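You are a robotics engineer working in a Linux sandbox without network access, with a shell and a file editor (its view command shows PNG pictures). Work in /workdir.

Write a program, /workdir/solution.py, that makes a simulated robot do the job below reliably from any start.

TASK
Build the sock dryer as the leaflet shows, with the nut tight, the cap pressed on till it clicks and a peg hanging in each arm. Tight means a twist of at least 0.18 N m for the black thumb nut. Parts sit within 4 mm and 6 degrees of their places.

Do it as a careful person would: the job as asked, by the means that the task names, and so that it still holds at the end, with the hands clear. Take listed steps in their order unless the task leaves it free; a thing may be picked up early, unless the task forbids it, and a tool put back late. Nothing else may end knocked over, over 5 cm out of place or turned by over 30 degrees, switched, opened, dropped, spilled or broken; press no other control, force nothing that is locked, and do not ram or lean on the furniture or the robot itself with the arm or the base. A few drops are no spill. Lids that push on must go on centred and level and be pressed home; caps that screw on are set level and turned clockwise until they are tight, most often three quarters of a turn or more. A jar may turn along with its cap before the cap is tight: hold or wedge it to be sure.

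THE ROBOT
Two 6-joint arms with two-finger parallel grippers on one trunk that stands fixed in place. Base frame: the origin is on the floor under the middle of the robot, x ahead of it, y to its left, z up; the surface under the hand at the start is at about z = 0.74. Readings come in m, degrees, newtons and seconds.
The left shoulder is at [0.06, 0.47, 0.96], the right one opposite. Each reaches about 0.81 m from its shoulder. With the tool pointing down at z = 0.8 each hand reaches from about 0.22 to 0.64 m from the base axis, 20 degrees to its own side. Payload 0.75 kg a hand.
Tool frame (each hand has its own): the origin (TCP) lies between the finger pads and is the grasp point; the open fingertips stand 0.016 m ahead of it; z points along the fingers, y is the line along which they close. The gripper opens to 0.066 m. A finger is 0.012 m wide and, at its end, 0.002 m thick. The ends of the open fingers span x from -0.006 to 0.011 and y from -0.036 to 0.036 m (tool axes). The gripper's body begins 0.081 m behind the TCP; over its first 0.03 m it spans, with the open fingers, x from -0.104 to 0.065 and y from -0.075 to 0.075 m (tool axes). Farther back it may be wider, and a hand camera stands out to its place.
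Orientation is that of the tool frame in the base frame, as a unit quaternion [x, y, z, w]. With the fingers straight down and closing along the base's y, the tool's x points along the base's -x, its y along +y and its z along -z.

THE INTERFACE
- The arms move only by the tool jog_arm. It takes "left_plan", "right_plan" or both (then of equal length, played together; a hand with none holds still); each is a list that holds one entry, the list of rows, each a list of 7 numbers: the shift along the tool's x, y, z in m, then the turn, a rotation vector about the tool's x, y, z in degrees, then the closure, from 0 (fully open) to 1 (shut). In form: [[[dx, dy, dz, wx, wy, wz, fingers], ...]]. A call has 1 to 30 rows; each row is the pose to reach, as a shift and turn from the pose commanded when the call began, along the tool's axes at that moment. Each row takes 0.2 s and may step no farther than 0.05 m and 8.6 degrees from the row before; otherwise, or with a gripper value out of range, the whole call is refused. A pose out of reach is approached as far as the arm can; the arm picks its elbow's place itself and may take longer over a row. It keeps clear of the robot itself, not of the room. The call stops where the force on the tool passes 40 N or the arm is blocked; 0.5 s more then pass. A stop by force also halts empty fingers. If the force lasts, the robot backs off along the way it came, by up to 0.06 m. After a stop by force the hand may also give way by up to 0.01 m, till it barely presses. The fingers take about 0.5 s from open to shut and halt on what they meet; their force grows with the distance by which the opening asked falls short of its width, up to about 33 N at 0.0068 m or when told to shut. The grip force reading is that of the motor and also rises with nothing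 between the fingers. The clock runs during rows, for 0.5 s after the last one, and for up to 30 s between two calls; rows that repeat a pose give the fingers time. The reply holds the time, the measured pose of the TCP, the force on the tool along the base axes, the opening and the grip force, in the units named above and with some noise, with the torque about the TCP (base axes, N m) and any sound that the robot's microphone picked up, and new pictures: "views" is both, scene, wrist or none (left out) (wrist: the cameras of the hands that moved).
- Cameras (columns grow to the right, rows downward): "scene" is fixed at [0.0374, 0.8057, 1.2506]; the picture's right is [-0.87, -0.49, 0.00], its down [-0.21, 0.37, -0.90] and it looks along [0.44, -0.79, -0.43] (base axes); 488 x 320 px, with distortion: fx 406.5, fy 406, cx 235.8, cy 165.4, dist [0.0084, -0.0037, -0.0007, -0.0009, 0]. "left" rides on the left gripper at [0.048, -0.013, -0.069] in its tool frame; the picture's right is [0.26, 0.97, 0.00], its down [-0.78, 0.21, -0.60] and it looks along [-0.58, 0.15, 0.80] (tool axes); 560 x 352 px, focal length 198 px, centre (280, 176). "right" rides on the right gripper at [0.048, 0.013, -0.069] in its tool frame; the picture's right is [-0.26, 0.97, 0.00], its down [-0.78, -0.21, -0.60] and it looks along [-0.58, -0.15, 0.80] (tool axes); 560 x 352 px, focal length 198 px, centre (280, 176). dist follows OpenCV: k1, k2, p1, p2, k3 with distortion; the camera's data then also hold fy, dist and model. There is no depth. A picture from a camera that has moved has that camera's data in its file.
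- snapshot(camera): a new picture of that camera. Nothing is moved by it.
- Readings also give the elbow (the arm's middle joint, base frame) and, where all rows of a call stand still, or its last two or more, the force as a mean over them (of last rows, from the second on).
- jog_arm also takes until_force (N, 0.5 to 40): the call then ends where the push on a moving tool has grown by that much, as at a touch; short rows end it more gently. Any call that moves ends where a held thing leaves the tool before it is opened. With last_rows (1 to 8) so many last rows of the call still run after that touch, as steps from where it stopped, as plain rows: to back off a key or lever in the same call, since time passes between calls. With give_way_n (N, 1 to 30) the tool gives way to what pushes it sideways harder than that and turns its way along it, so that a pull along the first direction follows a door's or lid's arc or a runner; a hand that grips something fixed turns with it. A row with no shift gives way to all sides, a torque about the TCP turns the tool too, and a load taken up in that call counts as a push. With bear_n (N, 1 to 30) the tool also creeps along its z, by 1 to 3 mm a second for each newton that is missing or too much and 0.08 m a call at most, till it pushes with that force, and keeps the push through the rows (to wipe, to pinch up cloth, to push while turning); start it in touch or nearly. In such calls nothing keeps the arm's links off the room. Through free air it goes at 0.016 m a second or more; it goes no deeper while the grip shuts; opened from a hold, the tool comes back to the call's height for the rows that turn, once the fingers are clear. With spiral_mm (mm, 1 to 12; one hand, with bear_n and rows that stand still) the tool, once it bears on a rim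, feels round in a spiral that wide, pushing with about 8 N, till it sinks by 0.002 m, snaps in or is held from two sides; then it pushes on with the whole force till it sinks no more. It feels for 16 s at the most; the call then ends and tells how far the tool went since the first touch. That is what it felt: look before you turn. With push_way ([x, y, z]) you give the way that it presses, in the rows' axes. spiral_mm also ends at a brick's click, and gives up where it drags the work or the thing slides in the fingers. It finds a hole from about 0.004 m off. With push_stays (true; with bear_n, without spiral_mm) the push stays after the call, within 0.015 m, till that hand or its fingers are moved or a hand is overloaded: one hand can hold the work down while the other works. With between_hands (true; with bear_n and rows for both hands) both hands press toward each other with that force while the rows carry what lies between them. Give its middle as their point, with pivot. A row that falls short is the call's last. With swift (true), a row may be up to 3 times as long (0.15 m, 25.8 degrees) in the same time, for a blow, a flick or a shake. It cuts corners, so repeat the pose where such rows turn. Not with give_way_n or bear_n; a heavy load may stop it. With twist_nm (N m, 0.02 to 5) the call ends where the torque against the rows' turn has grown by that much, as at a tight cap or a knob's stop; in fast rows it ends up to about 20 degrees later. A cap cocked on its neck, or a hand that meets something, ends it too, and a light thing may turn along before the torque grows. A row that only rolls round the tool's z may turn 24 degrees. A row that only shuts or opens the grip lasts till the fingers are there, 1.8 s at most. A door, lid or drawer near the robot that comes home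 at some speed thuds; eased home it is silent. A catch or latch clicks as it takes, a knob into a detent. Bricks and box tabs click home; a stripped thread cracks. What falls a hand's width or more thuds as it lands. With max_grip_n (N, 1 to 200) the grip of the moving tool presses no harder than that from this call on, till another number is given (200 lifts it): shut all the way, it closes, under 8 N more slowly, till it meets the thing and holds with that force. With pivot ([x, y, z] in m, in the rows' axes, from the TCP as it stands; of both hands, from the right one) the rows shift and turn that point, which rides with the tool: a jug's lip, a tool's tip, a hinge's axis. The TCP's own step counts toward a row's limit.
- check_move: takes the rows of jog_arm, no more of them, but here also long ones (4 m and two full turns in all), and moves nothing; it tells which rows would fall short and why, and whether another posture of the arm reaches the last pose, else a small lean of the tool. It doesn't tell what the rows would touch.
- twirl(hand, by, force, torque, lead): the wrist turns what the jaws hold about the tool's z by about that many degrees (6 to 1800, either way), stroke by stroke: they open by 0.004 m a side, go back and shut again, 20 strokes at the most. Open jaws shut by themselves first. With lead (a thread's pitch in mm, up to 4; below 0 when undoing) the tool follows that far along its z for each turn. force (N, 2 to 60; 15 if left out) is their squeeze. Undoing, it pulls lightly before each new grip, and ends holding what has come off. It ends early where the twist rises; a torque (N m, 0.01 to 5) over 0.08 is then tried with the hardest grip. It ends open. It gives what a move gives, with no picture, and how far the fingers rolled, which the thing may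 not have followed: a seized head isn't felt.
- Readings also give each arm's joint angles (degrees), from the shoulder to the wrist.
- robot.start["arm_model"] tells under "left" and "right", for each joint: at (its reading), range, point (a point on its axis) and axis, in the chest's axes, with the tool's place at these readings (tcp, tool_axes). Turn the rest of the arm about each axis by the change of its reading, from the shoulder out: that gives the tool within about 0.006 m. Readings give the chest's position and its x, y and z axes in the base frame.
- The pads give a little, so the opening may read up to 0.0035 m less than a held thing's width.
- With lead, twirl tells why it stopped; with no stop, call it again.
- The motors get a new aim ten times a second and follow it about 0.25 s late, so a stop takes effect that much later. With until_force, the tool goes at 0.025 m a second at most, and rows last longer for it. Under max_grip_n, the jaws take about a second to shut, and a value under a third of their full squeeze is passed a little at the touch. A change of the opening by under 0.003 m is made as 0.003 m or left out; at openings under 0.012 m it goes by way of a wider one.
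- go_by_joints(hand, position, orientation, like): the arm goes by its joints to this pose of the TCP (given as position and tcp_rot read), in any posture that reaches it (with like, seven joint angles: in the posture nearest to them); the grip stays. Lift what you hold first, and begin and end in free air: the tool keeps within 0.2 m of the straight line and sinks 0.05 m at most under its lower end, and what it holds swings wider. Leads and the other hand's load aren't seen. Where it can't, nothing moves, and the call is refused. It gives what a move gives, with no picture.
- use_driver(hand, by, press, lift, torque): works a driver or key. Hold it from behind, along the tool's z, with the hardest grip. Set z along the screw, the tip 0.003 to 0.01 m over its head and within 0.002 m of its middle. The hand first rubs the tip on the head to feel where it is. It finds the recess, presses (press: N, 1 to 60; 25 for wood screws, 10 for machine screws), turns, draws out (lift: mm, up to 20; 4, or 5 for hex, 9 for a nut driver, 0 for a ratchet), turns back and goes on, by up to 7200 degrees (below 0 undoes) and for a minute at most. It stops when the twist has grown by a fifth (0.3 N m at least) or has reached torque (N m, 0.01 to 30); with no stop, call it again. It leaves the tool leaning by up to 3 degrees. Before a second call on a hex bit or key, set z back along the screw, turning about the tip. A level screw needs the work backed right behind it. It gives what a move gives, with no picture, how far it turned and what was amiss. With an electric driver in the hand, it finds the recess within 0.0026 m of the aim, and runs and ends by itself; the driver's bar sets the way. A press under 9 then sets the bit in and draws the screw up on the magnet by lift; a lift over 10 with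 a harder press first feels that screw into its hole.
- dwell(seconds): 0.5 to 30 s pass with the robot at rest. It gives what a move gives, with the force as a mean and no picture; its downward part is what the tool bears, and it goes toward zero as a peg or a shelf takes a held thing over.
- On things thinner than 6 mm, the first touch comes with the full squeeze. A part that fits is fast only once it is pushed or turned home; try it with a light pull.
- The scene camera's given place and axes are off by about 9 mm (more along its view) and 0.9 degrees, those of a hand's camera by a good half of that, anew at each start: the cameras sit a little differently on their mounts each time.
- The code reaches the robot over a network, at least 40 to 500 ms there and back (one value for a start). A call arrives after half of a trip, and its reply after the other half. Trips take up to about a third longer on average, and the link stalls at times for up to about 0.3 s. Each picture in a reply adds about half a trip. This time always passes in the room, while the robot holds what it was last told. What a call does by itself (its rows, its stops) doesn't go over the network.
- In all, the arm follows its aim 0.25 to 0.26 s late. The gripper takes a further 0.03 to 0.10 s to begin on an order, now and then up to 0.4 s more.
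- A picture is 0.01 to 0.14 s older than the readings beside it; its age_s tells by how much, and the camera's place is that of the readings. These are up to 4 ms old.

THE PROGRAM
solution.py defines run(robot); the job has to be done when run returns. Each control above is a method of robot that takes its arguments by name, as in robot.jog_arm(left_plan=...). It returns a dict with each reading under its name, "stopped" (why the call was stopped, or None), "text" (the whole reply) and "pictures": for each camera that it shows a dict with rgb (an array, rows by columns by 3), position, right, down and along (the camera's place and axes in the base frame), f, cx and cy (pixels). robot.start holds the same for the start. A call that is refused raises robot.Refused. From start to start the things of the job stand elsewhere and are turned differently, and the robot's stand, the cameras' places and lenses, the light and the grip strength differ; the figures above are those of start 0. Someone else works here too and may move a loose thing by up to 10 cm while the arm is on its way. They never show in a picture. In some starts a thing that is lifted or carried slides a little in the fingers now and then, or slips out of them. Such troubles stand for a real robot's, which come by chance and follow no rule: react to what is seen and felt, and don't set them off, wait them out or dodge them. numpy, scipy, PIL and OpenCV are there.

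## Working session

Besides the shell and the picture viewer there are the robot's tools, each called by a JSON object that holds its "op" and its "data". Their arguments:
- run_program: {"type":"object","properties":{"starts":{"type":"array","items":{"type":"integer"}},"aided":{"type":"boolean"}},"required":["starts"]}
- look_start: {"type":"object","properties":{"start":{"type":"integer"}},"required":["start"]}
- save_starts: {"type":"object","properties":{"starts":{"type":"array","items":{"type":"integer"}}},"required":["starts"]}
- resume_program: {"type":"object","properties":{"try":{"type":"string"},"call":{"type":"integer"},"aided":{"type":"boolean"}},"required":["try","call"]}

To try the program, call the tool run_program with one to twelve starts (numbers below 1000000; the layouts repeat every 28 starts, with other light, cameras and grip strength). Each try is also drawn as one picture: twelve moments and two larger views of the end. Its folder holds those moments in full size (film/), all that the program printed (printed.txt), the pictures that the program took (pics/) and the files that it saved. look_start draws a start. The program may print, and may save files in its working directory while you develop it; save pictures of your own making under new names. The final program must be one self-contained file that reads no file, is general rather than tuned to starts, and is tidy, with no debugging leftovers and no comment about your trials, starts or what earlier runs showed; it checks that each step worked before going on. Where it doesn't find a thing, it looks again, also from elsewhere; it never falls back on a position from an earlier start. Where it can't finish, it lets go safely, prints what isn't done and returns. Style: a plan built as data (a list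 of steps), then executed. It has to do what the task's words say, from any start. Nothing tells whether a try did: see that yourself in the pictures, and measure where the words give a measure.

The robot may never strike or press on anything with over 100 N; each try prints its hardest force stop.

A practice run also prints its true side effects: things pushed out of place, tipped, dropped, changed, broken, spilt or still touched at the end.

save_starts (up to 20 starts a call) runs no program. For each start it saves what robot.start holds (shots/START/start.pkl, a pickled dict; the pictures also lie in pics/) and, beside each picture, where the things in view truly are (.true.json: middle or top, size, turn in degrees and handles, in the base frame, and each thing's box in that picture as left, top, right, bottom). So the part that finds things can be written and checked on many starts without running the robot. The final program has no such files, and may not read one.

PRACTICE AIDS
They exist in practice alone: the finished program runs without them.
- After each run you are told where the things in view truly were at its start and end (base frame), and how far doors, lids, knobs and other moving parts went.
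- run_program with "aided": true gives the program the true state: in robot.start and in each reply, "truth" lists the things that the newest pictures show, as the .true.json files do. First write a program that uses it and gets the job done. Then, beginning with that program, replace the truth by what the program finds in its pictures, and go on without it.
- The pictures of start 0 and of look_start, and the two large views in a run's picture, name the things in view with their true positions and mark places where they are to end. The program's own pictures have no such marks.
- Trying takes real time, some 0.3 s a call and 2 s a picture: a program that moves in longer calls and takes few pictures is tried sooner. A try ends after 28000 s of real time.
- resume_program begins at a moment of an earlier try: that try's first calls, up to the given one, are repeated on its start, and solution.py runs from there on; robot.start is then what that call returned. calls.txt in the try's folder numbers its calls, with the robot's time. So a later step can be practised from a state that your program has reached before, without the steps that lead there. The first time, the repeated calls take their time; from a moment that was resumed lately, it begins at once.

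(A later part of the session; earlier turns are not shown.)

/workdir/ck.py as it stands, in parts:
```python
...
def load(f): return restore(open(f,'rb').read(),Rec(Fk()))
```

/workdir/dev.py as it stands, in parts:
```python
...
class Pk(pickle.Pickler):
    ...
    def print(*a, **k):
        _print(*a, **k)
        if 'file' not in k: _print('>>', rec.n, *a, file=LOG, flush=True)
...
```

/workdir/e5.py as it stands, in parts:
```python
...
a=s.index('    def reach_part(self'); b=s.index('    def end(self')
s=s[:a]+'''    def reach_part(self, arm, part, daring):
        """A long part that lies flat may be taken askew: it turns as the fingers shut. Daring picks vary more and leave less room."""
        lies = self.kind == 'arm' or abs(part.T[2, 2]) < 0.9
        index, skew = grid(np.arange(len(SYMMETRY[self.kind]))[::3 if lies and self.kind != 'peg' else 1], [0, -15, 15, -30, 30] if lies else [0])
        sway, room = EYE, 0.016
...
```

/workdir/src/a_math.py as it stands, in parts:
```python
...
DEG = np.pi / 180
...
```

```bash
cd /workdir; cat src/h_work.py
```

```text
# ---------------------------------------------------------------- the workplace

COUNTS = dict(dish=1, hub=1, disc=1, arm=6, sleeve=2, nut=1, cap=1, peg=6)
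HOME = (0.30, 0.35, 1.06, 0, 0, 0)
# Poses to look from, for the left hand: place, heading, tilt and roll. The right hand mirrors them.
OVERVIEWS = [(0.33, 0.27, 1.06, 0, 0, 0), (0.40, 0.16, 1.06, -40, 10, 0), (0.42, 0.36, 1.06, -80, 25, 0),
             (0.50, 0.25, 1.06, -20, 20, -150), (0.42, 0.2, 1.06, 60, 10, 0)]
# Places on and round the board to look at from near by.
PATCHES = [(-0.13, 0.22), (-0.13, 0.42), (0.02, 0.45), (0.03, 0.3), (0.15, 0.35), (0.15, 0.2), (0.02, 0.17), (-0.05, 0.33),
           (-0.12, -0.12), (-0.13, -0.35), (0.0, -0.38), (0.13, -0.38), (0.13, -0.2), (0.0, -0.18)]
OUTSKIRTS = [(-0.15, 0.05), (0.13, 0.05), (0.22, 0.25), (0.2, 0.48), (0.0, 0.55), (-0.17, 0.52),
             (-0.17, -0.5), (0.0, -0.52), (0.15, -0.48), (0.12, -0.06), (-0.15, -0.05)]
STAND_PLAY = np.array([0.0015, 0.0015, 1e-4, 1e-3, 1e-3, 1.5 * DEG])
# How loosely parts sit: the point where they bear, millimetres and degrees.
SLACK = dict(hub=(EYE, (0.3, 0.3, 0.7), (0.5, 0.5, 2)), arm=(at(TENON, 0, -0.003), (0.4, 0.4, 0.7), (3, 2, 2)), peg=(at(z=0.018), (1, 1, 1), (3, 3, 20)))


def keep_outs():
    """Walls before the leaflet and before the things at the table's end, in the board's frame."""
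    y, z = grid(np.arange(-0.6, LEAFLET[1], 0.012), np.arange(0, 0.26, 0.012))
    x, h = grid(np.arange(-0.22, 0.5, 0.012), np.arange(0, 0.16, 0.012))
    return np.r_[np.c_[LEAFLET[0] + 0.25 * z + 0.2 * np.maximum(y + 0.15, 0), y, TABLE + z], np.c_[x, 0.62 + 0.2 * h, TABLE + h]]


def trunk():
    """The front and the top of the platform that the robot's arms stand on, and their feet."""
    y, way = grid(np.arange(-0.6, 0.601, 0.015), np.arange(-0.105, 0.1, 0.015))
    feet = [ring(0.07, z, 24, 0.06, side) for z in np.arange(0.86, 1.01, 0.015) for side in (-0.47, 0.47)]
    return np.concatenate([np.c_[0.155 - np.maximum(way, 0), y, 0.845 + np.minimum(way, 0)], *feet])


def resting_play(part):
    return spread(part, at(*part.place), (3, 3, 0.7), (1.2, 1.2, 5))


def gripped_play(arm):
    return spread(arm.held, arm.T @ at(*PAD), (2.5, 0.8, 2.5), (1.5, 5, 1.5))


def seated_play(part):
    bearing, millimetres, degrees = SLACK.get(part.kind, (EYE, (0.3, 0.3, 0.8), (0.7, 0.7, 1)))
    return spread(part, part.T @ bearing, millimetres, degrees)


class Workplace:
    """What is known of the table, and the means to look at it and to get about."""

    def __init__(self, robot):
        self.robot = robot
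        self.arms = left, right = Arm(robot, 'left'), Arm(robot, 'right')
        left.other, right.other = right, left
        self.layout = self.board = self.stand = self.vanished = None
        self.loose, self.placed = [], {}

    def things(self):
        return [self.board, self.stand, *self.placed.values(), *self.loose]

    def missing(self, kind):
        return COUNTS[kind] - sum(thing.kind == kind for thing in self.things() + [arm.held for arm in self.arms if arm.held])

    def space(self, arm=None, brushed=()):
        """The obstacles; for an arm that moves now, the other arm is one too. Things that may be brushed count as a little smaller."""
        points = [thing.points(0.003 * (thing in brushed)) for thing in self.things()] + [carry(self.layout, keep_outs()), trunk()]
        return Space(self.layout, points + ([arm.other.points(arm.other.q)] if arm else []))

    def travel(self, arm, q):
        if q is None:
            raise Setback(f'the {arm.side} arm has no place to go')
        way = self.space(arm).route(arm, q) if self.stand else [q]
        arm.drift, arm.way_out, arm.trail, arm.bias = EYE, None, [arm.q, *way], np.clip(arm.bias, -0.4 * DEG, 0.4 * DEG)
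        arm.go(way)
        if not arm.anchored:
            arm.command = None

    def travel_near(self, arm, q, tool):
        """Goes to a tool pose from which a straight way leads to a posture."""
        self.travel(arm, arm.line(q, [tool])[-1])

    def posture(self, arm, x, y, z, heading, tilt, roll):
        q, cost = ease(arm, tool_at(at(x, y * arm.way, z), heading * arm.way, tilt, roll * arm.way))
        return q if cost < np.inf else None

    def go_home(self, arm):
        home = self.posture(arm, *HOME)
        if abs(arm.q - home).max() > 8 * DEG:
            self.travel(arm, home)

    def park(self, arm):
        """Takes an arm out of the way; where it is hemmed in, the other one goes first."""
        try:
            self.go_home(arm)
        except Blocked:
            self.go_home(arm.other)
            self.go_home(arm)

    def open_up(self, arm):
        """Opens an empty hand as wide as there is room for, to clear its camera's view."""
        if not arm.held and arm.width < OPEN - 0.003 and self.space(arm).hand_gap(arm.T, OPEN) > 0.004:
            arm.fingers(OPEN)

    def snap(self, *arms):
        arms[0].call('dwell', seconds=0.5)
        return [Picture(arm, self.robot.snapshot(camera=arm.side)['pictures'][arm.side]) for arm in arms]

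    def view(self, arm, spot, distance, elevation, unlike=(), obstacles=()):
        """Moves a hand to where its camera sees a spot. Tells whether there is such a place."""
        blinds = self.things() + hand_at(arm.other.T, arm.other.width)
        q = viewpoint(self.space(arm).plus(*obstacles), arm, spot, blinds, distance, elevation, unlike)
        if q is not None:
            self.travel(arm, q)
            self.open_up(arm)
        return q is not None

    def tour(self, spots):
        """Pictures of places on the board, each from another side than the one before."""
        pictures = []
        for spot in carry(self.layout, np.array([(x, y, 0.77) for x, y in spots])):
            arm = self.arms[int(spot[1] < self.layout[1, 3])]
            self.park(arm.other)
            if self.view(arm, spot, 0.19, 70, [picture.place for picture in pictures[-1:]]):
                pictures += self.snap(arm)
        return pictures

    def sight(self, pictures, part=None, play=None, starts=None):
        """Fits new pictures to the known things and the dryer to the pictures; then a part, from some starting poses."""
        holding = [picture for picture in pictures if picture.arm.held]
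        for picture in holding:
            picture.arm.held.ride(picture)
        self.stand.home = self.stand.local
        marks = [thing for thing in self.things() if thing is not part]
        free = {self.stand: STAND_PLAY} | {thing: seated_play(thing) for thing in self.placed.values() if thing is not part}
        found = fit(pictures, marks, free, (4, 3, 2, 1.5, 1), 2 * CAMERA_PLAY, blinds=[part] * bool(part))
        dryer = [found[thing] for thing in free]
        if rate(*dryer) < 0.45 and np.sum(dryer, 0)[1] > 100:
            self.find_stand(pictures)
            fit(pictures, marks, free, (2, 1.5, 1), 2 * CAMERA_PLAY, blinds=[part] * bool(part))
        if part:
            strays = pose(RANDOM.normal(size=(30, 6)) @ play.T * np.linspace(0.5, 4, 30)[:, None])
            pin(part, pictures, marks, play, part.local @ np.array([EYE, *TWINS.get(part.kind, []), *strays]) if starts is None else starts)
            marks, free[part] = [*marks, part], play
        for thing, counts in fit(pictures, marks, free, (1.5, 1, 1)).items():
            thing.rating = rate(counts)
        calibrate(pictures)
        for picture in pictures:
            if abs(picture.arm.q - picture.q).max() < 0.5 * DEG:
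                picture.arm.drift = picture.T @ inv(picture.arm.camera(picture.q)) @ picture.arm.drift
        for picture in holding:
            picture.arm.held.ride(picture.arm)

    def find_stand(self, pictures):
        """Looks for the stand round its last known pose; it is taken to have moved only if it fits much better there."""
        before = self.stand.home
        for thing in [*pictures, *self.placed.values()]:
            thing.local = thing.home
        pin(self.stand, pictures, self.things(), 2 * STAND_PLAY, [before])
        rating, strays = self.stand.rating, pose(RANDOM.normal(size=(60, 6)) * [1, 1, 0, 0, 0, 15] * np.linspace(0.003, 0.015, 60)[:, None])
        places = before @ at(*grid(*[np.arange(-0.11, 0.111, 0.004)] * 2))
        darkest = best_on_wood(pictures, places, np.r_[ring(BASE_RADIUS - 0.006, BASE_TOP), ring(BASE_RADIUS + 0.012, BOARD)], np.repeat([-1, 1], 36))
        pin(self.stand, pictures, self.things(), 2 * STAND_PLAY, [*before @ strays, *darkest @ strays[:20]], 0.65)
        self.stand.local = self.stand.home = self.stand.local if self.stand.rating > rating + 0.15 else before

    def recentre(self):
        """Moves board and arms together, so that the shoulders come to lie where the drawing has them."""
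        left, right = bases = [arm.shoulder @ pose(arm.errors[:6]) for arm in self.arms]
        back = at(SHOULDER[0]) @ turn(2, np.arctan2(*(left - right)[:2, 3])) @ at(*-(left + right)[:2, 3] / 2)
        self.layout = back @ self.layout
        for arm, base in zip(self.arms, bases):
            arm.errors[:6] = six(inv(arm.shoulder) @ back @ base)

    def survey(self):
        """Finds the board, calibrates both arms on it and finds the parts."""
        pictures, self.stand = [], None
        for arm in self.arms:
            arm.go([arm.q - [0, 2 * max(0.01, 1.06 - arm.place[2]), 0, 0, 0, 0]])
        for arm in self.arms:
            self.park(arm.other)
            for view in OVERVIEWS:
                if (q := self.posture(arm, *view)) is not None:
                    self.travel(arm, q)
                    pictures += self.snap(arm)
        self.layout = find_board(pictures)
        align(pictures, self.layout, 40)
        self.recentre()
        self.board, self.stand = Thing('board', self.layout), Thing('mast', self.layout)
        self.loose = [Thing('peg', slot) for slot in self.layout @ RACK]
        pictures += self.tour(PATCHES)
        align(pictures, self.layout, 7)
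        for _ in range(2):
            self.gather(pictures, COUNTS)
            fit(pictures, self.things(), {thing: LOOSE for thing in self.loose}, (1.5, 1, 1), 2 * CAMERA_PLAY)
            for picture in pictures:
                picture.arm.sightings.clear()
                fit([picture], self.things(), widths=(1, 1), play=3 * CAMERA_PLAY)
            calibrate(pictures)

    def gather(self, pictures, kinds):
        """Searches the pictures for the parts that are missing."""
        for picture in pictures:
            picture.view = picture.clear(self.things())
        for kind in filter(self.missing, kinds):
            volume = Volume(pictures, SHAPES[kind].colour, self.layout, np.array([-0.26, -0.62, TABLE - 0.002]), np.array([0.32, 0.6, 0.81]))
            for thing in self.things()[1:]:
                volume.erase(thing)
            self.loose += search(kind, pictures, volume, self.things(), self.missing(kind))

    def look_for(self, kind):
        """Looks for missing parts: round the place where one vanished, then, if none is at hand, all over."""
        tours, pictures = [PATCHES, OUTSKIRTS], []
        if self.vanished:
            tours.insert(0, carry(inv(self.layout), self.vanished.place + ring(0.05, 0, 4))[:, :2])
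        for spots in tours:
            if spots is tours[0] and self.vanished or not any(part.kind == kind for part in self.loose):
                new = self.tour(spots)
                for picture in new:
                    self.sight([picture])
                pictures += new
                self.gather(pictures, [kind])
        self.vanished = None
```

```bash
cd /workdir; cat src/i_build.py src/j_plan.py
```

```text
# ---------------------------------------------------------------- handling parts

HOVER = 0.015
TIGHT, NUT_SEAT, NUT_GRIP = 0.24, 0.9495, 0.0035


def nose(kind):
    """The point of a part that enters first."""
    return np.array([TENON * (kind == 'arm'), 0, SHAPES[kind].corners[:, 2].min()])


def offset(part, goal):
    """Where a part's nose is from that of a goal pose, and by how much the part leans."""
    return (part.T - goal.T)[:3] @ [*nose(part.kind), 1], np.arccos(min(abs(part.T[:3, 2] @ goal.T[:3, 2]), 1))


def tool_over(arm, goal, height):
    """The tool pose that holds the part at a height over its goal."""
    return at(z=height) @ goal.T @ inv(arm.held.local)


class Builder(Workplace):
    """Picks parts up, passes them on and puts them in their seats."""

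    def lose(self, part, reason):
        self.loose = [thing for thing in self.loose if thing is not part]
        self.placed = {name: thing for name, thing in self.placed.items() if thing is not part}
        self.vanished = part.ride(None)
        raise Setback(f'the {part.kind} {reason}')

    def close_in(self, arm, part, aim, grasp, width, gap):
        """Moves in on a part and grips it. Tells whether it is held."""
        arm.way_out = arm.T
        arm.fingers(gap)
        arm.settle(backed(aim, 0.025), 0.002, 2)
        arm.settle(aim, 0.0012, 4)
        return arm.take(part, aim, grasp, width)

    def pick(self, part, arm, q, aim, grasp, width, gap):
        self.park(arm.other)
        self.travel_near(arm, q, backed(arm.tool(q)))
        self.open_up(arm)
        expected = part.T
        self.sight(self.snap(arm), part, resting_play(part))
        if part.rating < 0.55:
            self.lose(part, 'is not where it was')
        if not near(expected, part.T, 0.012, 12):
            return
        if not self.close_in(arm, part, part.T @ aim, grasp, width, gap):
            self.lose(part, 'is not between the fingers')
        self.loose.remove(part)
        arm.way_out = at(z=PICK_LIFT) @ arm.T
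        arm.glide(arm.way_out)

    def inspect(self, holder):
        """Measures with both cameras how the part sits in the hand. Tells whether it was seen well."""
        self.sight(self.snap(holder, holder.other), holder.held, gripped_play(holder))
        return holder.held.rating > 0.6

    def hand_over(self, giver, grasp, width):
        taker, part = giver.other, giver.held
        offer, take = meeting(self.space(), giver, grasp, width) or (None, None)
        self.park(taker)
        self.travel(giver, offer)
        self.travel_near(taker, take, taker.tool(take) @ at(z=-0.05))
        self.open_up(taker)
        expected = part.local
        if not self.inspect(giver):
            self.set_down(giver)
        if not near(expected, part.local, 0.006, 10):
            return
        if not self.close_in(taker, part, part.T @ grasp, grasp, width, opening(width)):
            raise Setback(f'the {taker.side} hand missed the {part.kind}')
        giver.held, taker.way_out, giver.way_out = None, None, giver.T @ at(z=-0.05)
        giver.fingers(opening(giver.grip))
        giver.glide(giver.way_out)
        self.open_up(giver)
        self.inspect(taker)

    def set_down(self, arm):
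        """Lays the held part on the board, to be found and picked up afresh."""
        self.park(arm.other)
        q = spare_place(self.space(arm), arm)
        self.travel(arm, None if q is None else arm.line(q, [at(z=0.05) @ arm.tool(q)])[-1])
        arm.way_out = arm.T
        arm.follow(arm.line(arm.q, [arm.tool(q)]))
        self.lose(arm.release(opening(arm.grip)), 'needs a new grip')

    def fetch(self, step, seat):
        """Gets a part into a hand that can put it in its seat. Gives that arm, its posture there and the part's pose."""
        for _ in range(8):
            chooser = Chooser(self.space(), self.arms, step.kind, seat.T, step.depth + HOVER)
            arm = next((arm for arm in self.arms if arm.held), None)
            if not arm:
                parts = [part for part in self.loose if part.kind == step.kind]
                pick = chooser.from_table(self.space(), parts) or chooser.from_table(self.space(), parts, daring=True) \
                    or chooser.from_table(self.space(brushed=set(self.things()) - set(parts)), parts, daring=True)
                if not pick:
                    self.loose = [part for part in self.loose if part.kind != step.kind]
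                    raise Setback(f'no {step.kind} can be taken')
                self.pick(*pick)
            elif not (move := chooser.from_hand(arm)):
                self.set_down(arm)
            elif move[0]:
                self.hand_over(arm, *move[1])
            else:
                return arm, *move[1]
        raise Setback(f'the {step.kind} does not come to hand')

    def line_up(self, arm, q, goal, depth, afresh):
        """Holds the part just over the mouth of its seat, with the other hand watching."""
        mouth, watcher, expected = (at(z=depth + 0.004) @ goal.T @ [*nose(arm.held.kind), 1])[:3], arm.other, arm.held.local
        sweep = [arm.points(p, OPEN) for p in arm.line(q, [backed(arm.tool(q)), arm.tool(q), at(z=depth) @ arm.tool(q)], 0.04)]
        cameras, misses = [(arm.T @ arm.mount)[:3, 3]], 0
        for _ in range(6):
            if afresh:
                self.view(watcher, mouth, 0.11, 25, cameras, sweep)
                cameras.append((watcher.T @ watcher.mount)[:3, 3])
            afresh = not self.inspect(arm)
            misses += afresh
            if misses == 3:
                arm.glide(arm.way_out)
                self.set_down(arm)
            if not afresh:
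                if not near(expected, arm.held.local, 0.006, 8):
                    raise Setback(f'the {arm.held.kind} has shifted in the hand')
                shift, lean = offset(arm.held, goal)
                arm.settle(tool_over(arm, goal, depth + 0.004), 0.0006, 4)
                if norm((shift - [0, 0, depth + 0.004]) * [1, 1, 0.5]) < 0.002 and lean < 3 * DEG:
                    break

    def rub(self, arm, goal, aside):
        """Sweeps the part's nose over the mouth under a light push, the way that the arm is soft, on lines to either side."""
        middle = tool_over(arm, goal, offset(arm.held, goal)[0][2] - 0.005)
        outward = unit((goal.place - arm.shoulder[:3, 3]) * [1, 1, 0])
        point = (middle @ arm.held.local @ [*nose(arm.held.kind), 1])[:3]
        arm.glide(*[at(*out * aside * outward + across * 0.006 * np.cross(outward, [0, 0, 1])) @ about(point, turn(2, 40 * aside * out * across)) @ middle
                    for out, across in ((1, 0), (1, 1), (1, -1), (-1, -1), (-1, 1), (-1, 0))], step=0.003)

    def lower(self, arm, goal, depth, stop):
        """Lowers the part to a height over its goal; where it catches, feels round for the way in. Tells whether it got there."""
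        part, stalls, height = arm.held, 0, offset(arm.held, goal)[0][2]
        while height > stop + (0.003 if stalls else 0.001) and stalls < 5:
            if stalls > 1:
                self.rub(arm, goal, 0.0008 * stalls - 0.0012)
            else:
                guided = goal.place[2] + height + nose(part.kind)[2] < HEXAGON_TOP - 0.008 and depth - height > 0.008
                arm.glide(tool_over(arm, goal, max(height - (0.015 if guided else 0.007 if stalls else 0.005), stop - 0.003)), step=0.004)
            shift, _ = offset(part, goal)
            sank, height = shift[2] < height - 0.001, shift[2]
            if stalls > 1 and sank:
                part.local = inv(arm.T) @ at(*-shift[:2]) @ part.T
            stalls = 0 if sank else stalls + 1
        self.relax(arm)
        return stalls < 5

    def relax(self, arm):
        arm.push([arm.T], PAD, [np.zeros(3)])

    def press(self, arm):
        """Pushes the held part down, harder and harder, till it clicks."""
        tool, point = arm.T, carry(arm.held.local, nose(arm.held.kind)[None])[0]
        for force in (7, 10, 13, 16, 19, 22):
            if arm.heard_click() or not arm.push([tool] * 3, point, [(0, 0, -force)] * 3):
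                break
        self.relax(arm)
        if not arm.heard_click():
            raise Setback(f'the {arm.held.kind} does not click')

    def accept(self, step, part, goal):
        """Counts a part as placed if it was seen in its seat, and heard to click where it has to."""
        shift, lean = offset(part, goal)
        if self.arms[0].heard_click() if step.snap else part.rating > 0.5 and norm(shift) < 0.0035 and lean < 10 * DEG:
            part.ride(goal.base)
            part.home = goal.local
            if step.kind != 'peg':
                part.local = part.home = step.seat
            self.placed[step.name] = part
        return step.name in self.placed

    def look_at_seat(self, step, seat):
        """Looks for a part that has left the hand in its seat, or caught above it."""
        pictures = []
        for arm in self.arms:
            self.park(arm.other)
            if self.view(arm, seat.place + [0, 0, step.depth / 2], 0.14 + step.depth / 3, 40):
                pictures += self.snap(arm)
        heights, yaws = grid(np.arange(0, step.depth + 0.004, 0.005), [0, 45, 90, 135] if step.kind == 'peg' else [0])
        part = Thing(step.kind, seat.local, seat.base)
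        self.sight(pictures, part, 2 * seated_play(part), at(z=heights) @ seat.local @ turn(2, yaws * DEG))
        if not self.accept(step, part, seat) and part.rating > 0.7:
            self.loose.append(part.ride(None))

    def install(self, step):
        """Puts a part in its seat."""
        seat = Body(step.seat, self.placed.get(step.base, self.stand))
        if self.vanished and norm((self.vanished.place - seat.place)[:2]) < 0.04:
            self.look_at_seat(step, seat)
        if self.missing(step.kind):
            self.look_for(step.kind)
        self.vanished = None
        if step.name in self.placed:
            return
        arm, q, goal = self.fetch(step, seat)
        stop = goal[2, 3] - seat.place[2]
        goal = Body(at(z=-stop) @ goal).ride(seat.base)
        self.park(arm.other)
        self.travel_near(arm, q, tool_over(arm, goal, step.depth + HOVER))
        arm.way_out, arm.sounds, arm.other.sounds = arm.T, '', ''
        for attempt in range(4):
            self.line_up(arm, q, goal, step.depth, afresh=attempt % 2 == 0)
            down = self.lower(arm, goal, step.depth, stop + step.snap)
            if step.snap and arm.heard_click() or down and (not self.inspect(arm) or offset(arm.held, goal)[0][2] < stop + step.snap + 0.004):
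                break
            arm.glide(at(z=step.depth + 0.005 - offset(arm.held, goal)[0][2]) @ arm.T)
        else:
            raise Setback(f'the {step.kind} does not go in')
        if step.snap:
            self.press(arm)
        arm.way_out = backed(arm.T)
        part = arm.release(opening(arm.grip, RELEASE_ROOM))
        arm.glide(arm.way_out)
        self.open_up(arm)
        part.base, part.local = goal.base, goal.local
        self.sight(self.snap(arm, arm.other), part, 2 * seated_play(part))
        if not self.accept(step, part, goal):
            self.lose(part, 'is not seen in its seat')

    def brace(self, arm, q):
        """Holds the stand down with the shut fingers."""
        if q is None:
            raise Setback(f'the {arm.side} hand cannot hold the stand')
        self.travel_near(arm, q, backed(arm.tool(q)))
        self.open_up(arm)
        on_stand = inv(self.stand.T) @ arm.tool(q)
        self.sight(self.snap(arm))
        arm.way_out = arm.T
        arm.fingers(0.001)
        arm.settle(self.stand.T @ on_stand, 0.0015)
        for sink in (0.004, 0.008):
            arm.glide(at(z=-sink) @ self.stand.T @ on_stand)
        arm.push([arm.T] * 3, PAD + [0, 0, 0.005], [(0, 0, -16)] * 3)

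    def wind(self, arm, nut, path, twists):
        """Turns the gripped nut along a swing, in smaller steps once it resists, and notes the twists. Tells whether it is tight."""
        done, rise = 0, 0
        while done < len(path) - 1:
            last = min(done + (1 if rise > 0.08 else 5), len(path) - 1)
            arm.go(path[last:done:-3][::-1])
            twists.append(arm.twist(nut.place))
            done, idle = last, np.clip(np.median(twists), 0.03, 0.12)
            rise = twists[-1] - idle
            if rise > TIGHT or len(twists) > 12 and min(twists[-12:]) - idle > TIGHT - 0.04:
                arm.call('dwell', seconds=0.5)
                if arm.twist(nut.place) > TIGHT - 0.01:
                    return True
        return False

    def tighten(self, step):
        """Turns the nut down in swings of the hand, while the other hand holds the stand."""
        nut, space, choices = self.placed[step.base], self.space(), []
        for arm in self.arms:
            cost, swing = swings(space, arm, (*nut.place[:2], NUT_SEAT + NUT_GRIP))
            if swing:
                other_cost, q = bracing(space.plus(*[arm.points(q, OPEN) for q in swing[0][::2]]), arm.other, self.stand.T)
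                choices.append((cost + other_cost, arm, swing, q))
        if not choices:
            raise Setback('no hand can swing round the nut')
        cost, arm, (path, headings, tilt, roll), q = min(choices, key=lambda choice: choice[0])
        self.park(arm)
        self.brace(arm.other, q)
        self.travel_near(arm, path[0], backed(arm.tool(path[0])))
        arm.way_out, twists = arm.T, []
        for stroke in range(int(10 * 360 / np.ptp(headings))):
            if stroke % 2 == 0:
                self.open_up(arm)
                self.sight(self.snap(arm), nut, spread(nut, at(*nut.place), (0.3, 0.3, 1.5), (0.5, 0.5, 1)))
                arm.fingers(0.044)
            path = arm.trace(tool_at(at(*nut.place) @ at(z=NUT_GRIP), np.arange(headings[0], headings[-1] - 1, -2.5), tilt, roll), path[0])
            if path is None:
                raise Setback('the hand cannot swing round the nut')
            arm.go(path[:np.argmin(norm(path - arm.q)) + 1:3][::-1])
            arm.fingers(0.02)
            tight = self.wind(arm, nut, path, twists)
            self.relax(arm)
            arm.fingers(0.044)
            if tight:
                break
        arm.way_out = backed(arm.T)
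        self.recover()
        if not tight:
            raise Setback('the nut does not get tight')
        nut.local = nut.home = at(z=NUT_SEAT)

    def recover(self):
        """Gets both hands out of any tight place, the empty ones first."""
        for arm in sorted(self.arms, key=lambda arm: bool(arm.held)):
            self.vanished, arm.lost = arm.lost or self.vanished, None
            way_out, arm.way_out = arm.way_out, None
            if not arm.held and arm.closure == 1:
                arm.fingers(arm.width + 0.012)
            if arm.held:
                arm.held.base = arm
            if way_out is not None:
                arm.glide(way_out)
                self.open_up(arm)


# ---------------------------------------------------------------- the job

# A seat is a pose on the part that an earlier step (base) has placed, or on the stand. The part slides into it by a depth,
# and the last bit (snap) only under a firm push.
Step = namedtuple('Step', 'name action kind base seat depth snap', defaults=(None, None, None, 0, 0))
ARM_ANGLES = (30, 330, 90, 270, 150, 210)


def on_mast(name, kind, height, yaw=0, snap=0):
    return Step(name, Builder.install, kind, None, at(z=height) @ turn(2, yaw * DEG), MAST_TOP - height - nose(kind)[2], snap)


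PLAN = [
    Step('find the parts', lambda builder, step: builder.survey()),
    on_mast('dish', 'dish', 0.790),
    on_mast('lower sleeve', 'sleeve', 0.832),
    on_mast('upper sleeve', 'sleeve', 0.874),
    on_mast('hub', 'hub', 0.9067, yaw=30),
    *[Step(f'arm {k + 1}', Builder.install, 'arm', 'hub', turn(2, (angle - 30) * DEG) @ at(SOCKET - TENON, 0, 0.0086), 0.0176)
      for k, angle in enumerate(ARM_ANGLES)],
    on_mast('disc', 'disc', 0.9362),
    on_mast('nut', 'nut', 0.957),
    Step('tighten the nut', Builder.tighten, 'nut', 'nut'),
    on_mast('cap', 'cap', 0.9725, snap=0.0015),
    *[Step(f'peg {k + 1}', Builder.install, 'peg', f'arm {k + 1}', at(RING, 0, -0.002), 0.048) for k in range(6)],
]


def attempt(builder, step, tries=12):
    """Carries out a step, beginning again after each setback. Tells whether it was done."""
    for setbacks in range(tries):
        for arm in builder.arms:
            arm.whim = RANDOM.normal(size=(2, 6)) * [[np.pi], [0.12 * min(setbacks, 4)]]
        try:
            builder.recover()
            step.action(builder, step)
            return True
        except Setback as setback:
            print(f'{step.name}: {setback}')
    return False


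def clear_hands(builder, step):
    for arm in builder.arms:
        if arm.held:
            builder.set_down(arm)
    for arm in builder.arms:
        builder.park(arm)


def run(robot):
    builder = Builder(robot)
    for index, step in enumerate(PLAN):
        if not attempt(builder, step):
            print('Not done:', ', '.join(step.name for step in PLAN[index:]))
            break
    else:
        print('The sock dryer is built.')
    if not attempt(builder, Step('clear the hands', clear_hands)):
        print('Not done: clear the hands')
```

```bash
cd /workdir; cat dev.py s7.py mk.py off.py lg.py ck.py; ls runs; du -sh runs; df -h /workdir
```

```text
import fcntl, pickle, time, traceback, os, io, base64
np.set_printoptions(precision=3, suppress=True, linewidth=200)
LOG = None
CAP = [2900]
def say(*a):
    print(*a, file=LOG, flush=True) if LOG else print(*a)
class Rec:
    def __init__(s, robot, n0=0): s.r, s.start, s.Refused, s.log, s.n, s.t = robot, robot.start, robot.Refused, [], n0, 0
    def __getattr__(s, name):
        if name.startswith('__'): raise AttributeError(name)
        def f(**kw):
            r = getattr(s.r, name)(**kw); s.n += 1; s.t = r.get('time_s', s.t)
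            s.log = [(s.n, name, kw, {k: ({c: {**p, 'rgb': cv2.imencode('.png', p['rgb'])[1]} for c, p in v.items()} if k == 'pictures' else v) for k, v in r.items()})]
            with open('log.pk', 'ab') as f: pickle.dump(s.log[0], f)
            if s.n > CAP[0]: raise RuntimeError('too many calls')
            if r.get('stopped'): say('   STOP', s.n, name, r['stopped'])
            for k in r:
                if 'heard' in k or 'reach' in k: say('   NOTE', s.n, k, r[k])
            return r
        return f
def fmt(T): return np.round(six(T) / [.001, .001, .001, DEG, DEG, DEG], 1)
def overlay(p, things, free, sc=2):
    im = cv2.resize(np.clip(p.tones[..., ::-1], 0, 255).astype(np.uint8), None, fx=sc, fy=sc, interpolation=cv2.INTER_CUBIC)
    for t in things:
        for u in p.project(carry(t.T, p.outline(t, things)[:, :3]))[0]:
            cv2.circle(im, tuple(np.round((u + .5) * sc - .5).astype(int)), 1, (0, 0, 255) if t is free else (0, 255, 0), -1)
    return im
def wrap_method(cls, name):
    def deco(f):
        old = getattr(cls, name); setattr(cls, name, lambda self, *a, **k: f(old, self, *a, **k))
    return deco
@wrap_method(Workplace, 'sight')
def _(old, self, pictures, part=None, *a, **k):
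    T, S, t = part and part.T, self.stand.T, time.time()
    with open(f's{self.robot.n:04d}.pkl', 'wb') as f: Pk(f).dump(((self, part, a, [p.n for p in pictures]), self.robot.n))
    old(self, pictures, part, *a, **k)
    say('   sight', self.robot.n, f'{part.kind} {part.rating:.2f} {fmt(inv(T) @ part.T)}' if part else '', f'stand {self.stand.rating:.2f}', fmt(inv(self.layout) @ self.stand.T)[[0, 1, 5]],
        *[f'{p.arm.side[0]} {1000 * apart(p.T, p.home)[0]:.1f}' for p in pictures], f'{time.time() - t:.1f}s')
    things = list(dict.fromkeys([*self.things(), *[part] * bool(part)]))
    cv2.imwrite(f'o{self.robot.n:04d}.jpg', np.hstack([overlay(p, things, part) for p in pictures[:2]]), [cv2.IMWRITE_JPEG_QUALITY, 75])
@wrap_method(Picture, '__init__')
def _(old, self, arm, data): old(self, arm, data); self.n = arm.robot.n
@wrap_method(Workplace, 'gather')
def _(old, self, pictures, kinds):
    with open(f'g{self.robot.n:04d}.pkl', 'wb') as f: Pk(f).dump(((self, list(kinds), [(p.n, p.T) for p in pictures]), self.robot.n))
    n = len(self.loose)
    with open(f'/tmp/gather{os.getpid() % 3}.lock', 'w') as lock:
        fcntl.flock(lock, fcntl.LOCK_EX); old(self, pictures, kinds)
    say('   gather', self.robot.n, len(pictures), *[f'{t.kind}:{t.rating:.2f}' + (f'@{np.round(t.place, 3)} up {t.T[2, 2]:.1f}' if len(kinds) == 1 else '') for t in self.loose[n:]], 'missing', [k for k in COUNTS if self.missing(k)])
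@wrap_method(Chooser, 'from_table')
def _(old, self, space, parts, **k):
    t = time.time(); c = old(self, space, parts, **k)
    if c: say(f'   pick {time.time() - t:.1f}s', c.arm.side, k, 'skew', round(apart(c.aim, c.grasp)[1] / DEG), 'w', c.width, round(c.opening, 3), 'part', np.round(c.part.place, 3), 'pad', np.round(carry(c.aim, PAD[None])[0], 3), 'z', np.round(c.arm.tool(c.q)[:3, 2], 2), 'q', np.round(c.q / DEG))
    return c
@wrap_method(Chooser, 'from_hand')
def _(old, self, arm):
    t = time.time(); c = old(self, arm)
    say(f'   from_hand {time.time() - t:.1f}s', arm.side, c and (c[0], (np.round(c[1][0] / DEG), np.round(c[1][1][2, 3], 3)) if not c[0] else (np.round(carry(c[1][0], PAD[None])[0], 3), c[1][1])))
    return c
@wrap_method(Arm, 'take')
def _(old, self, part, aim, grasp, width):
    m = fmt(inv(self.T) @ aim); r = old(self, part, aim, grasp, width); say('   take', self.robot.n, self.side, r, width, self.width, m); return r
@wrap_method(Builder, 'rub')
def _(old, self, arm, goal, radius):
    a = offset(arm.held, goal)[0]; old(self, arm, goal, radius); say('   rub', self.robot.n, round(radius * 1000, 1), np.round(1000 * a, 1), np.round(1000 * offset(arm.held, goal)[0], 1))
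@wrap_method(Builder, 'lower')
def _(old, self, arm, goal, *a):
    s = offset(arm.held, goal)[0]; r = old(self, arm, goal, *a); say('   lower', self.robot.n, r, np.round(1000 * s, 1), np.round(1000 * offset(arm.held, goal)[0], 1)); return r
@wrap_method(Builder, 'accept')
def _(old, self, step, part, goal):
    s, l = offset(part, goal); r = old(self, step, part, goal); say('   accept', r, np.round(1000 * s, 1), round(l / DEG, 1), round(part.rating, 2)); return r
class Pk(pickle.Pickler):
    def persistent_id(s, o):
        if isinstance(o, Rec): return ('robot',)
        if isinstance(o, Shape): return ('shape', next(k for k, v in SHAPES.items() if v is o))
        if isinstance(o, type) and globals().get(o.__name__) is o and o.__name__ in ('Builder', 'Arm', 'Thing', 'Body'): return ('class', o.__name__)
def checkpoint(b, name):
    with open(f'ck_{name}.pkl', 'wb') as f: Pk(f).dump((b, b.robot.n))
    say('CK', name, 'call', b.robot.n, 't', round(b.robot.t), time.strftime('%H:%M:%S'))
def restore(data, rec):
    u = pickle.Unpickler(io.BytesIO(data)); u.persistent_load = lambda i: rec if i[0] == 'robot' else SHAPES[i[1]] if i[0] == 'shape' else globals()[i[1]]
    b, rec.n = u.load()
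    for a in b.arms: a.__dict__.setdefault('whim', np.zeros((2, 6))); a.__dict__.setdefault('anchored', True)
    return b
_print = print
def steps(b, first=0, last=99):
    for i, step in list(enumerate(PLAN))[first:last]:
        ok = attempt(b, step, 7)
        checkpoint(b, f'{i:02d}')
        if not ok:
            print('FAILED', i, step.name)
            break
    else: print('DONE', round(b.robot.t))
    attempt(b, Step('clear', clear_hands), 3)
def run(robot):
    global LOG, print
    LOG = open('trace.txt', 'w')
    def print(*a, **k):
        _print(*a, **k)
        if 'file' not in k: _print('>>', rec.n, *a, file=LOG, flush=True)
    rec = Rec(robot)
    with open('log.pk', 'wb') as f: pickle.dump(robot.start, f)
    try:
        b = restore(base64.b64decode(RESUME), rec) if RESUME else Builder(rec)
        if RESUME: [a.read(robot.start) for a in b.arms]
        script(b)
    except Exception:
        print(traceback.format_exc(-4)[-1200:])
@wrap_method(Arm, 'twist')
def _(old, self, point):
    t = old(self, point); say('   wind', self.robot.n, round(t, 2), self.force, self.width, self.other.force); return t
def script(b): steps(b)
import sys,glob,base64
src=''.join(open(f).read() for f in sorted(glob.glob('src/[a-k]_*.py')))
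res=base64.b64encode(open(sys.argv[2],'rb').read()).decode() if len(sys.argv)>2 else ''
open('solution.py','w').write(src+open('dev.py').read()+f'\nRESUME={res!r}\n'+open(sys.argv[1]).read())
compile(open('solution.py').read(),'solution.py','exec')
from ck import *
KIND={'peg dish':'dish','mast sleeve':'sleeve','dryer hub':'hub','dryer arm':'arm','hanging peg':'peg','clamp disc':'disc','black thumb nut':'nut','mast cap':'cap'}
def logged(run):
    run=glob.glob(f'runs/{run}')[0]
    if os.path.exists(run+'/log.pkl'): log,Fk.start=pickle.load(open(run+'/log.pkl','rb'))
    else:
        f=open(run+'/log.pk','rb'); Fk.start=pickle.load(f); log=[]
        with suppress(EOFError,pickle.UnpicklingError):
            while 1: log.append(pickle.load(f))
    return run,log
def pictures_of(b,log,lo,hi):
    out=[]
    for n,name,kw,r in log:
        if n>hi: break
        if 'left_position' in r and n>=lo-3:
            for a in b.arms: a.read(r)
        if n>=lo:
            for c,p in r.get('pictures',{}).items():
                q=Picture(b.arms[c=='right'],{**p,'rgb':cv2.imdecode(p['rgb'],1)}); q.n=n; q.truth=r.get('truth',[]); out.append(q)
    return out
def truth_of(pictures):
    T=[]
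    for p in pictures[::-1]:
        for t in p.truth:
            if not any(u['name']==t['name'] and norm(np.array(u['centre'])-t['centre'])<.006 for u in T): T.append(t)
    return T
def surveyed(run):
    run,log=logged(run); b=Builder(Rec(Fk())); n=pickle_n(run,'00'); P=pictures_of(b,log,1,n)
    first=P[:-14]
    b.layout=find_board(first); align(first,b.layout,40)
    b.board,b.stand=Thing('board',b.layout),Thing('mast',b.layout)
    b.loose=[Thing('peg', b.layout @ at(0.0755, -0.175 - 0.047 * k, 0.789) @ turn(2, np.pi / 2)) for k in range(6)]
    align(P,b.layout,7)
    return b,P
def pickle_n(run,k): return load(f'{run}/ck_{k}.pkl').robot.n
def shift_of(b,T):
    pegs=[t['centre'] for t in T if t['name']=='hanging peg']
    return b.layout[:3,3]-[pegs[0][0]-.076,max(p[1] for p in pegs)+.175,0]
def sheet(ims,cols,out='v/a.png'):
    ims=list(ims)+[0*ims[0]]*(-len(ims)%cols); cv2.imwrite(out,np.vstack([np.hstack(ims[i:i+cols]) for i in range(0,len(ims),cols)]))
def crop(p,thing,things=(),half=70,sc=3):
    im=overlay(p,[thing],thing,sc); u=np.clip(p.project(thing.place[None])[0][0],half,p.size-half).astype(int)*sc
    return im[u[1]-half*sc:u[1]+half*sc,u[0]-half*sc:u[0]+half*sc]
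_logs={}
def dump(run,name):
    if run not in _logs: _logs.clear(); _logs[run]=logged(run)
    d,log=_logs[run]; u=pickle.Unpickler(open(f'{d}/{name}.pkl','rb')); rec=Rec(Fk())
    u.persistent_load=lambda i: rec if i[0]=='robot' else SHAPES[i[1]] if i[0]=='shape' else globals()[i[1]]
    x,rec.n=u.load(); b=x[0]
    for a in b.arms: a.__dict__.setdefault('whim', np.zeros((2, 6))); a.__dict__.setdefault('anchored', True)
    keep=[(a.q,a.width) for a in b.arms]; P=[]
    for n in x[-1]:
        p=pictures_of(b,log,*[n if name[0]=='s' else n[0]]*2)[0]; P.append(p)
        if name[0]=='g': p.fingers; p.local=n[1]
    for a,k in zip(b.arms,keep): a.q,a.width=k
    return (b,P,*x[1:-1])
import pickle,sys,glob,numpy as np
run=glob.glob(f'runs/{sys.argv[1]}')[0]
f=open(run+'/log.pk','rb'); start=pickle.load(f); log=[]
try:
    while 1: log.append(pickle.load(f))
except EOFError: pass
a,b=int(sys.argv[2]),int(sys.argv[3]); names=sys.argv[4:]
for n,name,kw,r in log:
    if a<=n<=b:
        side='left' if 'left_plan' in kw or kw.get('hand')=='left' or kw.get('camera')=='left' else 'right'
        rows=len(kw.get(side+'_plan',[[]])[0])
        if name in('jog_arm','go_by_joints'): print(n,side[0],rows,r['time_s'],r[side+'_position'],'F',r[side+'_contact_force'],'w',r[side+'_width'],'q',np.round(np.delete(r[side+'_joint angles'],2)).astype(int).tolist(),r['stopped'] or '',[r[k] for k in r if 'heard' in k] or '')
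        else: print(n,name,side[0] if name=='snapshot' else '',[r[k] for k in r if 'heard' in k] or '')
        t=[(t['name'],t['centre'],t['yaw'],t['tilt']) for t in r.get('truth',[]) if any(x in t['name'] for x in names)]
        if t and (name=='snapshot' or 'all' in names): print('     ',t)
import glob,sys
for f in sorted(glob.glob('src/[a-k]_*.py')): exec(compile(open(f).read(),f,'exec'))
exec(open('dev.py').read())
class Fk:
    start=None; Refused=KeyError
def load(f): return restore(open(f,'rb').read(),Rec(Fk()))
002_start1
004_start0
005_start0
006_start0
007_start0
008_start0
009_start1
009_start2
010_start1
010_start2
010_start3
010_start4
011_start0
011_start19
011_start20
011_start22
011_start26
011_start7
012_start10
012_start11
012_start13
012_start16
012_start22
012_start23
012_start25
012_start26
012_start27
012_start7
013_start0
014_start0
015_start0
016_start0
017_start0
018_start0
019_start0
020_start0
021_start0
022_start0
023_start0
024_start0
025_start0
026_start0
026_start17
026_start4
027_start13
027_start17
027_start22
027_start26
028_start0
028_start11
028_start13
028_start17
028_start19
028_start20
028_start22
028_start23
028_start26
028_start27
028_start4
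028_start7
029_start7
030_start1
030_start10
030_start12
030_start17
030_start22
030_start23
030_start3
030_start5
030_start6
030_start9
5.2G	runs
Filesystem      Size  Used Avail Use% Mounted on
/dev/vda        252G  6.8G   75G   9% /
```

```bash
cd /workdir; for s in 10; do echo == $s; grep -v "wind" runs/030_start$s/trace.txt | awk '/CK 14/{f=1} f' | cut -c1-230 | head -120; done
```

```text
== 10
CK 14 call 1468 t 2185 02:18:10
   pick 49.8s right {} skew 0 w 0.022 0.033 part [ 0.622 -0.384  0.789] pad [ 0.    -0.     0.027] z [ 0.   -0.01 -1.  ] q [   9.   52.   53.   -3.   78. -140.]
   sight 1473 peg 0.73 [-0.8 -0.7  1.3 -0.4  1.2  1.9] stand 0.00 [0.1 7.7 1.2] r 0.6 0.2s
   take 1478 right True 0.022 0.0214 [ 0.1 -0.2 -0.6  0.  -0.2  0.1]
   from_hand 2.6s right None
>> 1482 peg 1: the peg needs a new grip
   sight 1498  stand 0.75 [-0.1  7.4  0.5] l 0.5 0.1s
   sight 1498  stand 0.00 [-0.1  7.4  0.5] l 1.0 0.1s
   sight 1498  stand 0.00 [-0.1  7.4  0.5] l 0.0 0.0s
   sight 1498  stand 0.70 [0.5 7.7 0.3] l 0.1 0.1s
   gather 1498 4 peg:0.67@[0.418 0.16  0.757] up 0.2 missing []
   pick 2.8s left {} skew 0 w 0.022 0.033 part [0.418 0.16  0.757] pad [-0.    -0.     0.027] z [ 0.2  -0.15 -0.97] q [-47.  33. 103.   7.  31.  93.]
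   sight 1502 peg 0.73 [ 0.8  0.2  0.6  0.5 -3.5  0.2] stand 0.82 [-1.2  8.5  1.2] l 0.9 0.3s
   take 1509 left True 0.022 0.0217 [ 0.7 -0.8  0.1  0.3 -0.  -0. ]
   STOP 1510 jog_arm stopped in row 8 (left hand): the held thing left the tool; the commanded pose is now the measured one
>> 1510 peg 1: the peg slipped out of the left hand
   sight 1526  stand 0.56 [-1.   8.4  0.6] l 0.6 0.1s
   sight 1526  stand 0.00 [-1.   8.4  0.6] l 0.7 0.0s
   sight 1526  stand 0.69 [-1.2  8.2  0.6] l 0.5 0.0s
   sight 1526  stand 0.71 [-0.9  7.2  0.6] l 1.8 0.0s
   gather 1526 4 peg:0.75@[0.414 0.148 0.758] up 0.2 missing []
   pick 4.2s left {} skew 0 w 0.022 0.033 part [0.414 0.148 0.758] pad [-0.     0.     0.027] z [ 0.52  0.26 -0.81] q [ -62.   40.   95.   50.   53. -113.]
   sight 1530 peg 0.72 [ 0.4  0.6  0.7  0.6  0.2 -0.7] stand 0.56 [-2.4  5.9  1.4] l 2.1 0.3s
   take 1537 left True 0.022 0.0214 [-0.4  0.9 -0.7  0.  -0.   0. ]
   from_hand 0.0s left (0, (array([ -32.,   43.,   55.,  -17.,   39., -151.]), np.float64(0.92)))
   sight 1544 peg 0.80 [ 0.3 -0.1 -0.9  1.3  0.4  0.2] stand 0.71 [-0.4  5.6  1.5] l 0.2 r 1.8 0.2s
   sight 1551 peg 0.82 [ 0.1 -0.1 -0.5 -0.1  0.4 -0.1] stand 0.72 [-0.3  5.4  1.7] l 0.3 r 1.2 0.7s
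   lower 1566 True [ 0.4 -0.  52.3] [0.3 0.  5. ]
   sight 1569 peg 0.86 [ 0.8  0.8  0.6  1.3 -1.6  0.5] stand 0.77 [-0.9  5.5  1.3] l 0.2 r 1.3 0.2s
   sight 1575 peg 0.77 [ 1.4  0.5 -1.5  0.9 -3.2 14.3] stand 0.57 [-0.5  6.6  0.9] l 0.4 r 1.4 0.5s
   accept False [3.  2.1 0.6] 3.8 0.77
>> 1575 peg 1: the peg is not seen in its seat
   sight 1584 peg 0.73 [ 0.3 -0.5  0.8 -1.   0.2  2.7] stand 0.77 [1.1 6.1 1.5] l 0.6 r 1.1 0.8s
   accept True [ 0.4 -1.4  0.4] 1.3 0.73
CK 15 call 1584 t 2424 02:21:42
   pick 3.6s right {} skew 0 w 0.022 0.033 part [ 0.621 -0.289  0.789] pad [-0.     0.     0.027] z [ 0.97  0.03 -0.25] q [ 26.  44. 107.  29. -47. -14.]
   sight 1587 peg 0.76 [-0.2 -0.4  0.  -0.3  0.5 -3.4] stand 0.00 [1.1 6.1 1.5] r 0.7 0.3s
   take 1593 right True 0.022 0.0214 [-0.9  0.6 -0.2 -0.1 -0.5 -0.2]
   from_hand 0.0s right (0, (array([ 29.,  52.,  56.,  87.,  35., -98.]), np.float64(0.92)))
   sight 1599 peg 0.69 [-0.9  0.5 -0.3  1.6 -0.6 -0.3] stand 0.00 [1.1 5.6 1.3] r 0.7 l 0.9 0.5s
   sight 1604 peg 0.69 [-0.5  0.7 -0.9 -0.4 -0.4 -0.9] stand 0.00 [1.1 6.3 1.4] r 1.1 l 0.3 0.6s
   rub 1614 0.4 [ 2.2  1.5 43.4] [ 0.5 -0.5 38.2]
   lower 1619 True [-0.2 -0.1 52.5] [0.9 0.9 6.1]
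   sight 1622 peg 0.76 [ 0.7  0.7 -0.   0.3  0.3  0.2] stand 0.21 [1.3 5.8 1.5] r 2.1 l 1.3 0.6s
   sight 1628 peg 0.74 [ 0.4 -1.8  0.9 -0.   0.5  1.8] stand 0.19 [1.4 5.4 1.1] r 0.5 l 1.3 0.7s
   accept True [-0.1 -1.5  0.3] 2.4 0.74
CK 16 call 1628 t 2492 02:22:28
   pick 43.4s right {} skew 0 w 0.022 0.033 part [ 0.622 -0.337  0.789] pad [ 0.    -0.     0.027] z [ 0.02 -0.01 -1.  ] q [ 13.  53.  50.  -3.  79. 101.]
   sight 1634 peg 0.81 [ 1.2 -0.5  1.  -0.4 -0.3  1.8] stand 0.00 [1.4 5.4 1.1] r 0.7 0.1s
   take 1641 right True 0.022 0.0217 [-0.9 -0.1 -0.2  0.1  0.1  0. ]
   from_hand 6.4s right (np.int64(1), (array([0.   , 0.   , 0.009]), np.float64(0.0072)))
   sight 1648 peg 0.73 [-1.5  1.   0.5  1.7  0.5 -1.4] stand 0.85 [-0.1  5.2  1.2] r 1.7 l 1.0 0.6s
   take 1654 left False 0.0072 0.0124 [ 1.5  0.2  0.4 -0.   0.3  0.3]
>> 1654 peg 3: the left hand missed the peg
   from_hand 5.6s right (np.int64(1), (array([0.   , 0.   , 0.009]), np.float64(0.0072)))
   sight 1663 peg 0.66 [-0.3  0.9 -0.2 -0.9 -0.6 -2.1] stand 0.81 [1.2 4.8 1.3] r 1.2 l 0.6 0.7s
   take 1668 left False 0.0072 0.0124 [ 0.9 -0.4 -0.9 -0.1  0.  -0.2]
>> 1668 peg 3: the left hand missed the peg
   from_hand 4.3s right (np.int64(1), (array([0.   , 0.   , 0.009]), np.float64(0.0072)))
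   sight 1677 peg 0.76 [-1.   0.  -0.2 -0.1  0.4 -1.2] stand 0.73 [0.9 5.  1.3] r 1.9 l 1.1 0.5s
   take 1682 left False 0.0072 0.0127 [-0.5  0.5 -0.1  0.3  0.   0.1]
>> 1682 peg 3: the left hand missed the peg
   from_hand 2.5s right (np.int64(1), (array([0.   , 0.   , 0.009]), np.float64(0.0072)))
   sight 1691 peg 0.70 [-0.4  0.1 -0.6 -0.2 -0.3 -0.1] stand 0.85 [1.2 4.6 1. ] r 0.7 l 1.3 0.6s
   take 1696 left False 0.0072 0.0127 [ 0.1  0.6  0.7  0.2 -0.  -0.1]
>> 1696 peg 3: the left hand missed the peg
   from_hand 3.5s right (np.int64(1), (array([0.   , 0.   , 0.009]), np.float64(0.0072)))
   sight 1705 peg 0.73 [-0.  -0.3 -0.8 -0.7 -0.3 -0.6] stand 0.65 [1.3 4.7 1.4] r 1.0 l 1.0 0.8s
   take 1710 left False 0.0072 0.0127 [0.7 0.2 0.8 0.1 0.3 0.2]
>> 1710 peg 3: the left hand missed the peg
   from_hand 3.9s right (np.int64(1), (array([0.   , 0.   , 0.009]), np.float64(0.0072)))
   sight 1720 peg 0.81 [-0.6  0.1 -1.6  0.4 -0.  -0.1] stand 0.75 [1.7 4.7 1.1] r 0.8 l 1.3 0.6s
   take 1726 left False 0.0072 0.0127 [-0.1 -0.5 -1.   0.3  0.  -0. ]
>> 1726 peg 3: the left hand missed the peg
   from_hand 3.5s right (np.int64(1), (array([0.   , 0.   , 0.009]), np.float64(0.0072)))
   sight 1735 peg 0.75 [ 0.3 -0.4  0.5  0.1  0.2 -2.3] stand 0.84 [-0.  5.  1.] r 0.6 l 1.1 0.5s
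   take 1740 left False 0.0072 0.0127 [ 0.  -0.1 -0.6  0.3  0.1  0.1]
>> 1740 peg 3: the left hand missed the peg
CK 17 call 1740 t 2772 02:25:40
>> 1740 FAILED 17 peg 3
>> 1748 clear: the peg needs a new grip
```

```bash
cd /workdir; export OMP_NUM_THREADS=1 OPENBLAS_NUM_THREADS=1; cat > t52.py <<'E'
from ck import *
import glob
for d in sorted(glob.glob('runs/030*')+glob.glob('runs/028*')):
    cks=sorted(glob.glob(d+'/ck_*.pkl'))
    for c in (cks[0],cks[-1]):
        b=load(c)
        print(d[5:],c[-6:-4],*[f"{a.side[0]} n={len(a.sightings)} mount {np.round(a.errors[18:21]*1000,1)} {np.round(a.errors[21:]/DEG,1)} zero {np.round(a.errors[6:12]/DEG,1)} z {a.errors[2]*1000:.1f}" for a in b.arms])
E
python3 t52.py
```

```text
028_start0 00 l n=13 mount [-2.1  1.5  3.6] [-0.3  0.4  0.3] zero [-0.  -0.3 -0.1  4.  -0.1 -1.2] z 0.6 r n=11 mount [ 1.8  3.9 -6.4] [-0.4  0.  -0. ] zero [ 0.   0.3  0.  -0.9 -1.5 -1. ] z 1.5
028_start0 20 l n=117 mount [-2.1  1.6  3.4] [-0.3  0.4  0.3] zero [-0.  -0.1 -0.2  4.  -0.1 -1.3] z 0.5 r n=88 mount [ 1.7  3.9 -6.2] [-0.5  0.1  0. ] zero [ 0.   0.4  0.1 -0.9 -1.5 -1. ] z 1.5
028_start11 00 l n=13 mount [-1.3  2.5  6.5] [ 0.2 -0.2 -0.1] zero [ 0.1 -0.3 -0.1  1.9 -1.6 -1.4] z 1.0 r n=11 mount [-0.5 -7.8  1.9] [0.1 0.3 0.3] zero [ 0.  -0.4  0.6  6.6 -0.4  2.5] z 1.3
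028_start11 20 l n=716 mount [-1.4  2.7  6.3] [ 0.2 -0.2 -0.1] zero [ 0.1 -0.7  0.1  1.9 -1.5 -1.4] z -0.1 r n=628 mount [-0.4 -8.   1.6] [-0.   0.3  0.3] zero [ 0.  -0.5  0.6  6.6 -0.3  2.6] z 1.0
028_start13 00 l n=13 mount [-5.1 -0.5  7.3] [ 0.2 -0.1 -0. ] zero [ 0.  -0.1 -0.2 -0.5 -0.5 -0.3] z 0.7 r n=11 mount [ 3.3 -1.1  0.4] [ 0.1 -0.2 -0.2] zero [ 0.   0.2 -0.1 -0.3 -0.7  0.8] z 2.2
028_start13 12 l n=182 mount [-5.2 -0.4  7.1] [ 0.2 -0.1 -0. ] zero [ 0.  -0.1 -0.1 -0.5 -0.5 -0.3] z 0.4 r n=146 mount [ 3.2 -1.   0.6] [ 0.1 -0.2 -0.2] zero [ 0.   0.3 -0.  -0.2 -0.8  0.8] z 2.5Traceback (most recent call last):
  File "/workdir/t52.py", line 5, in <module>
    for c in (cks[0],cks[-1]):
              ~~~^^^
IndexError: list index out of range
```

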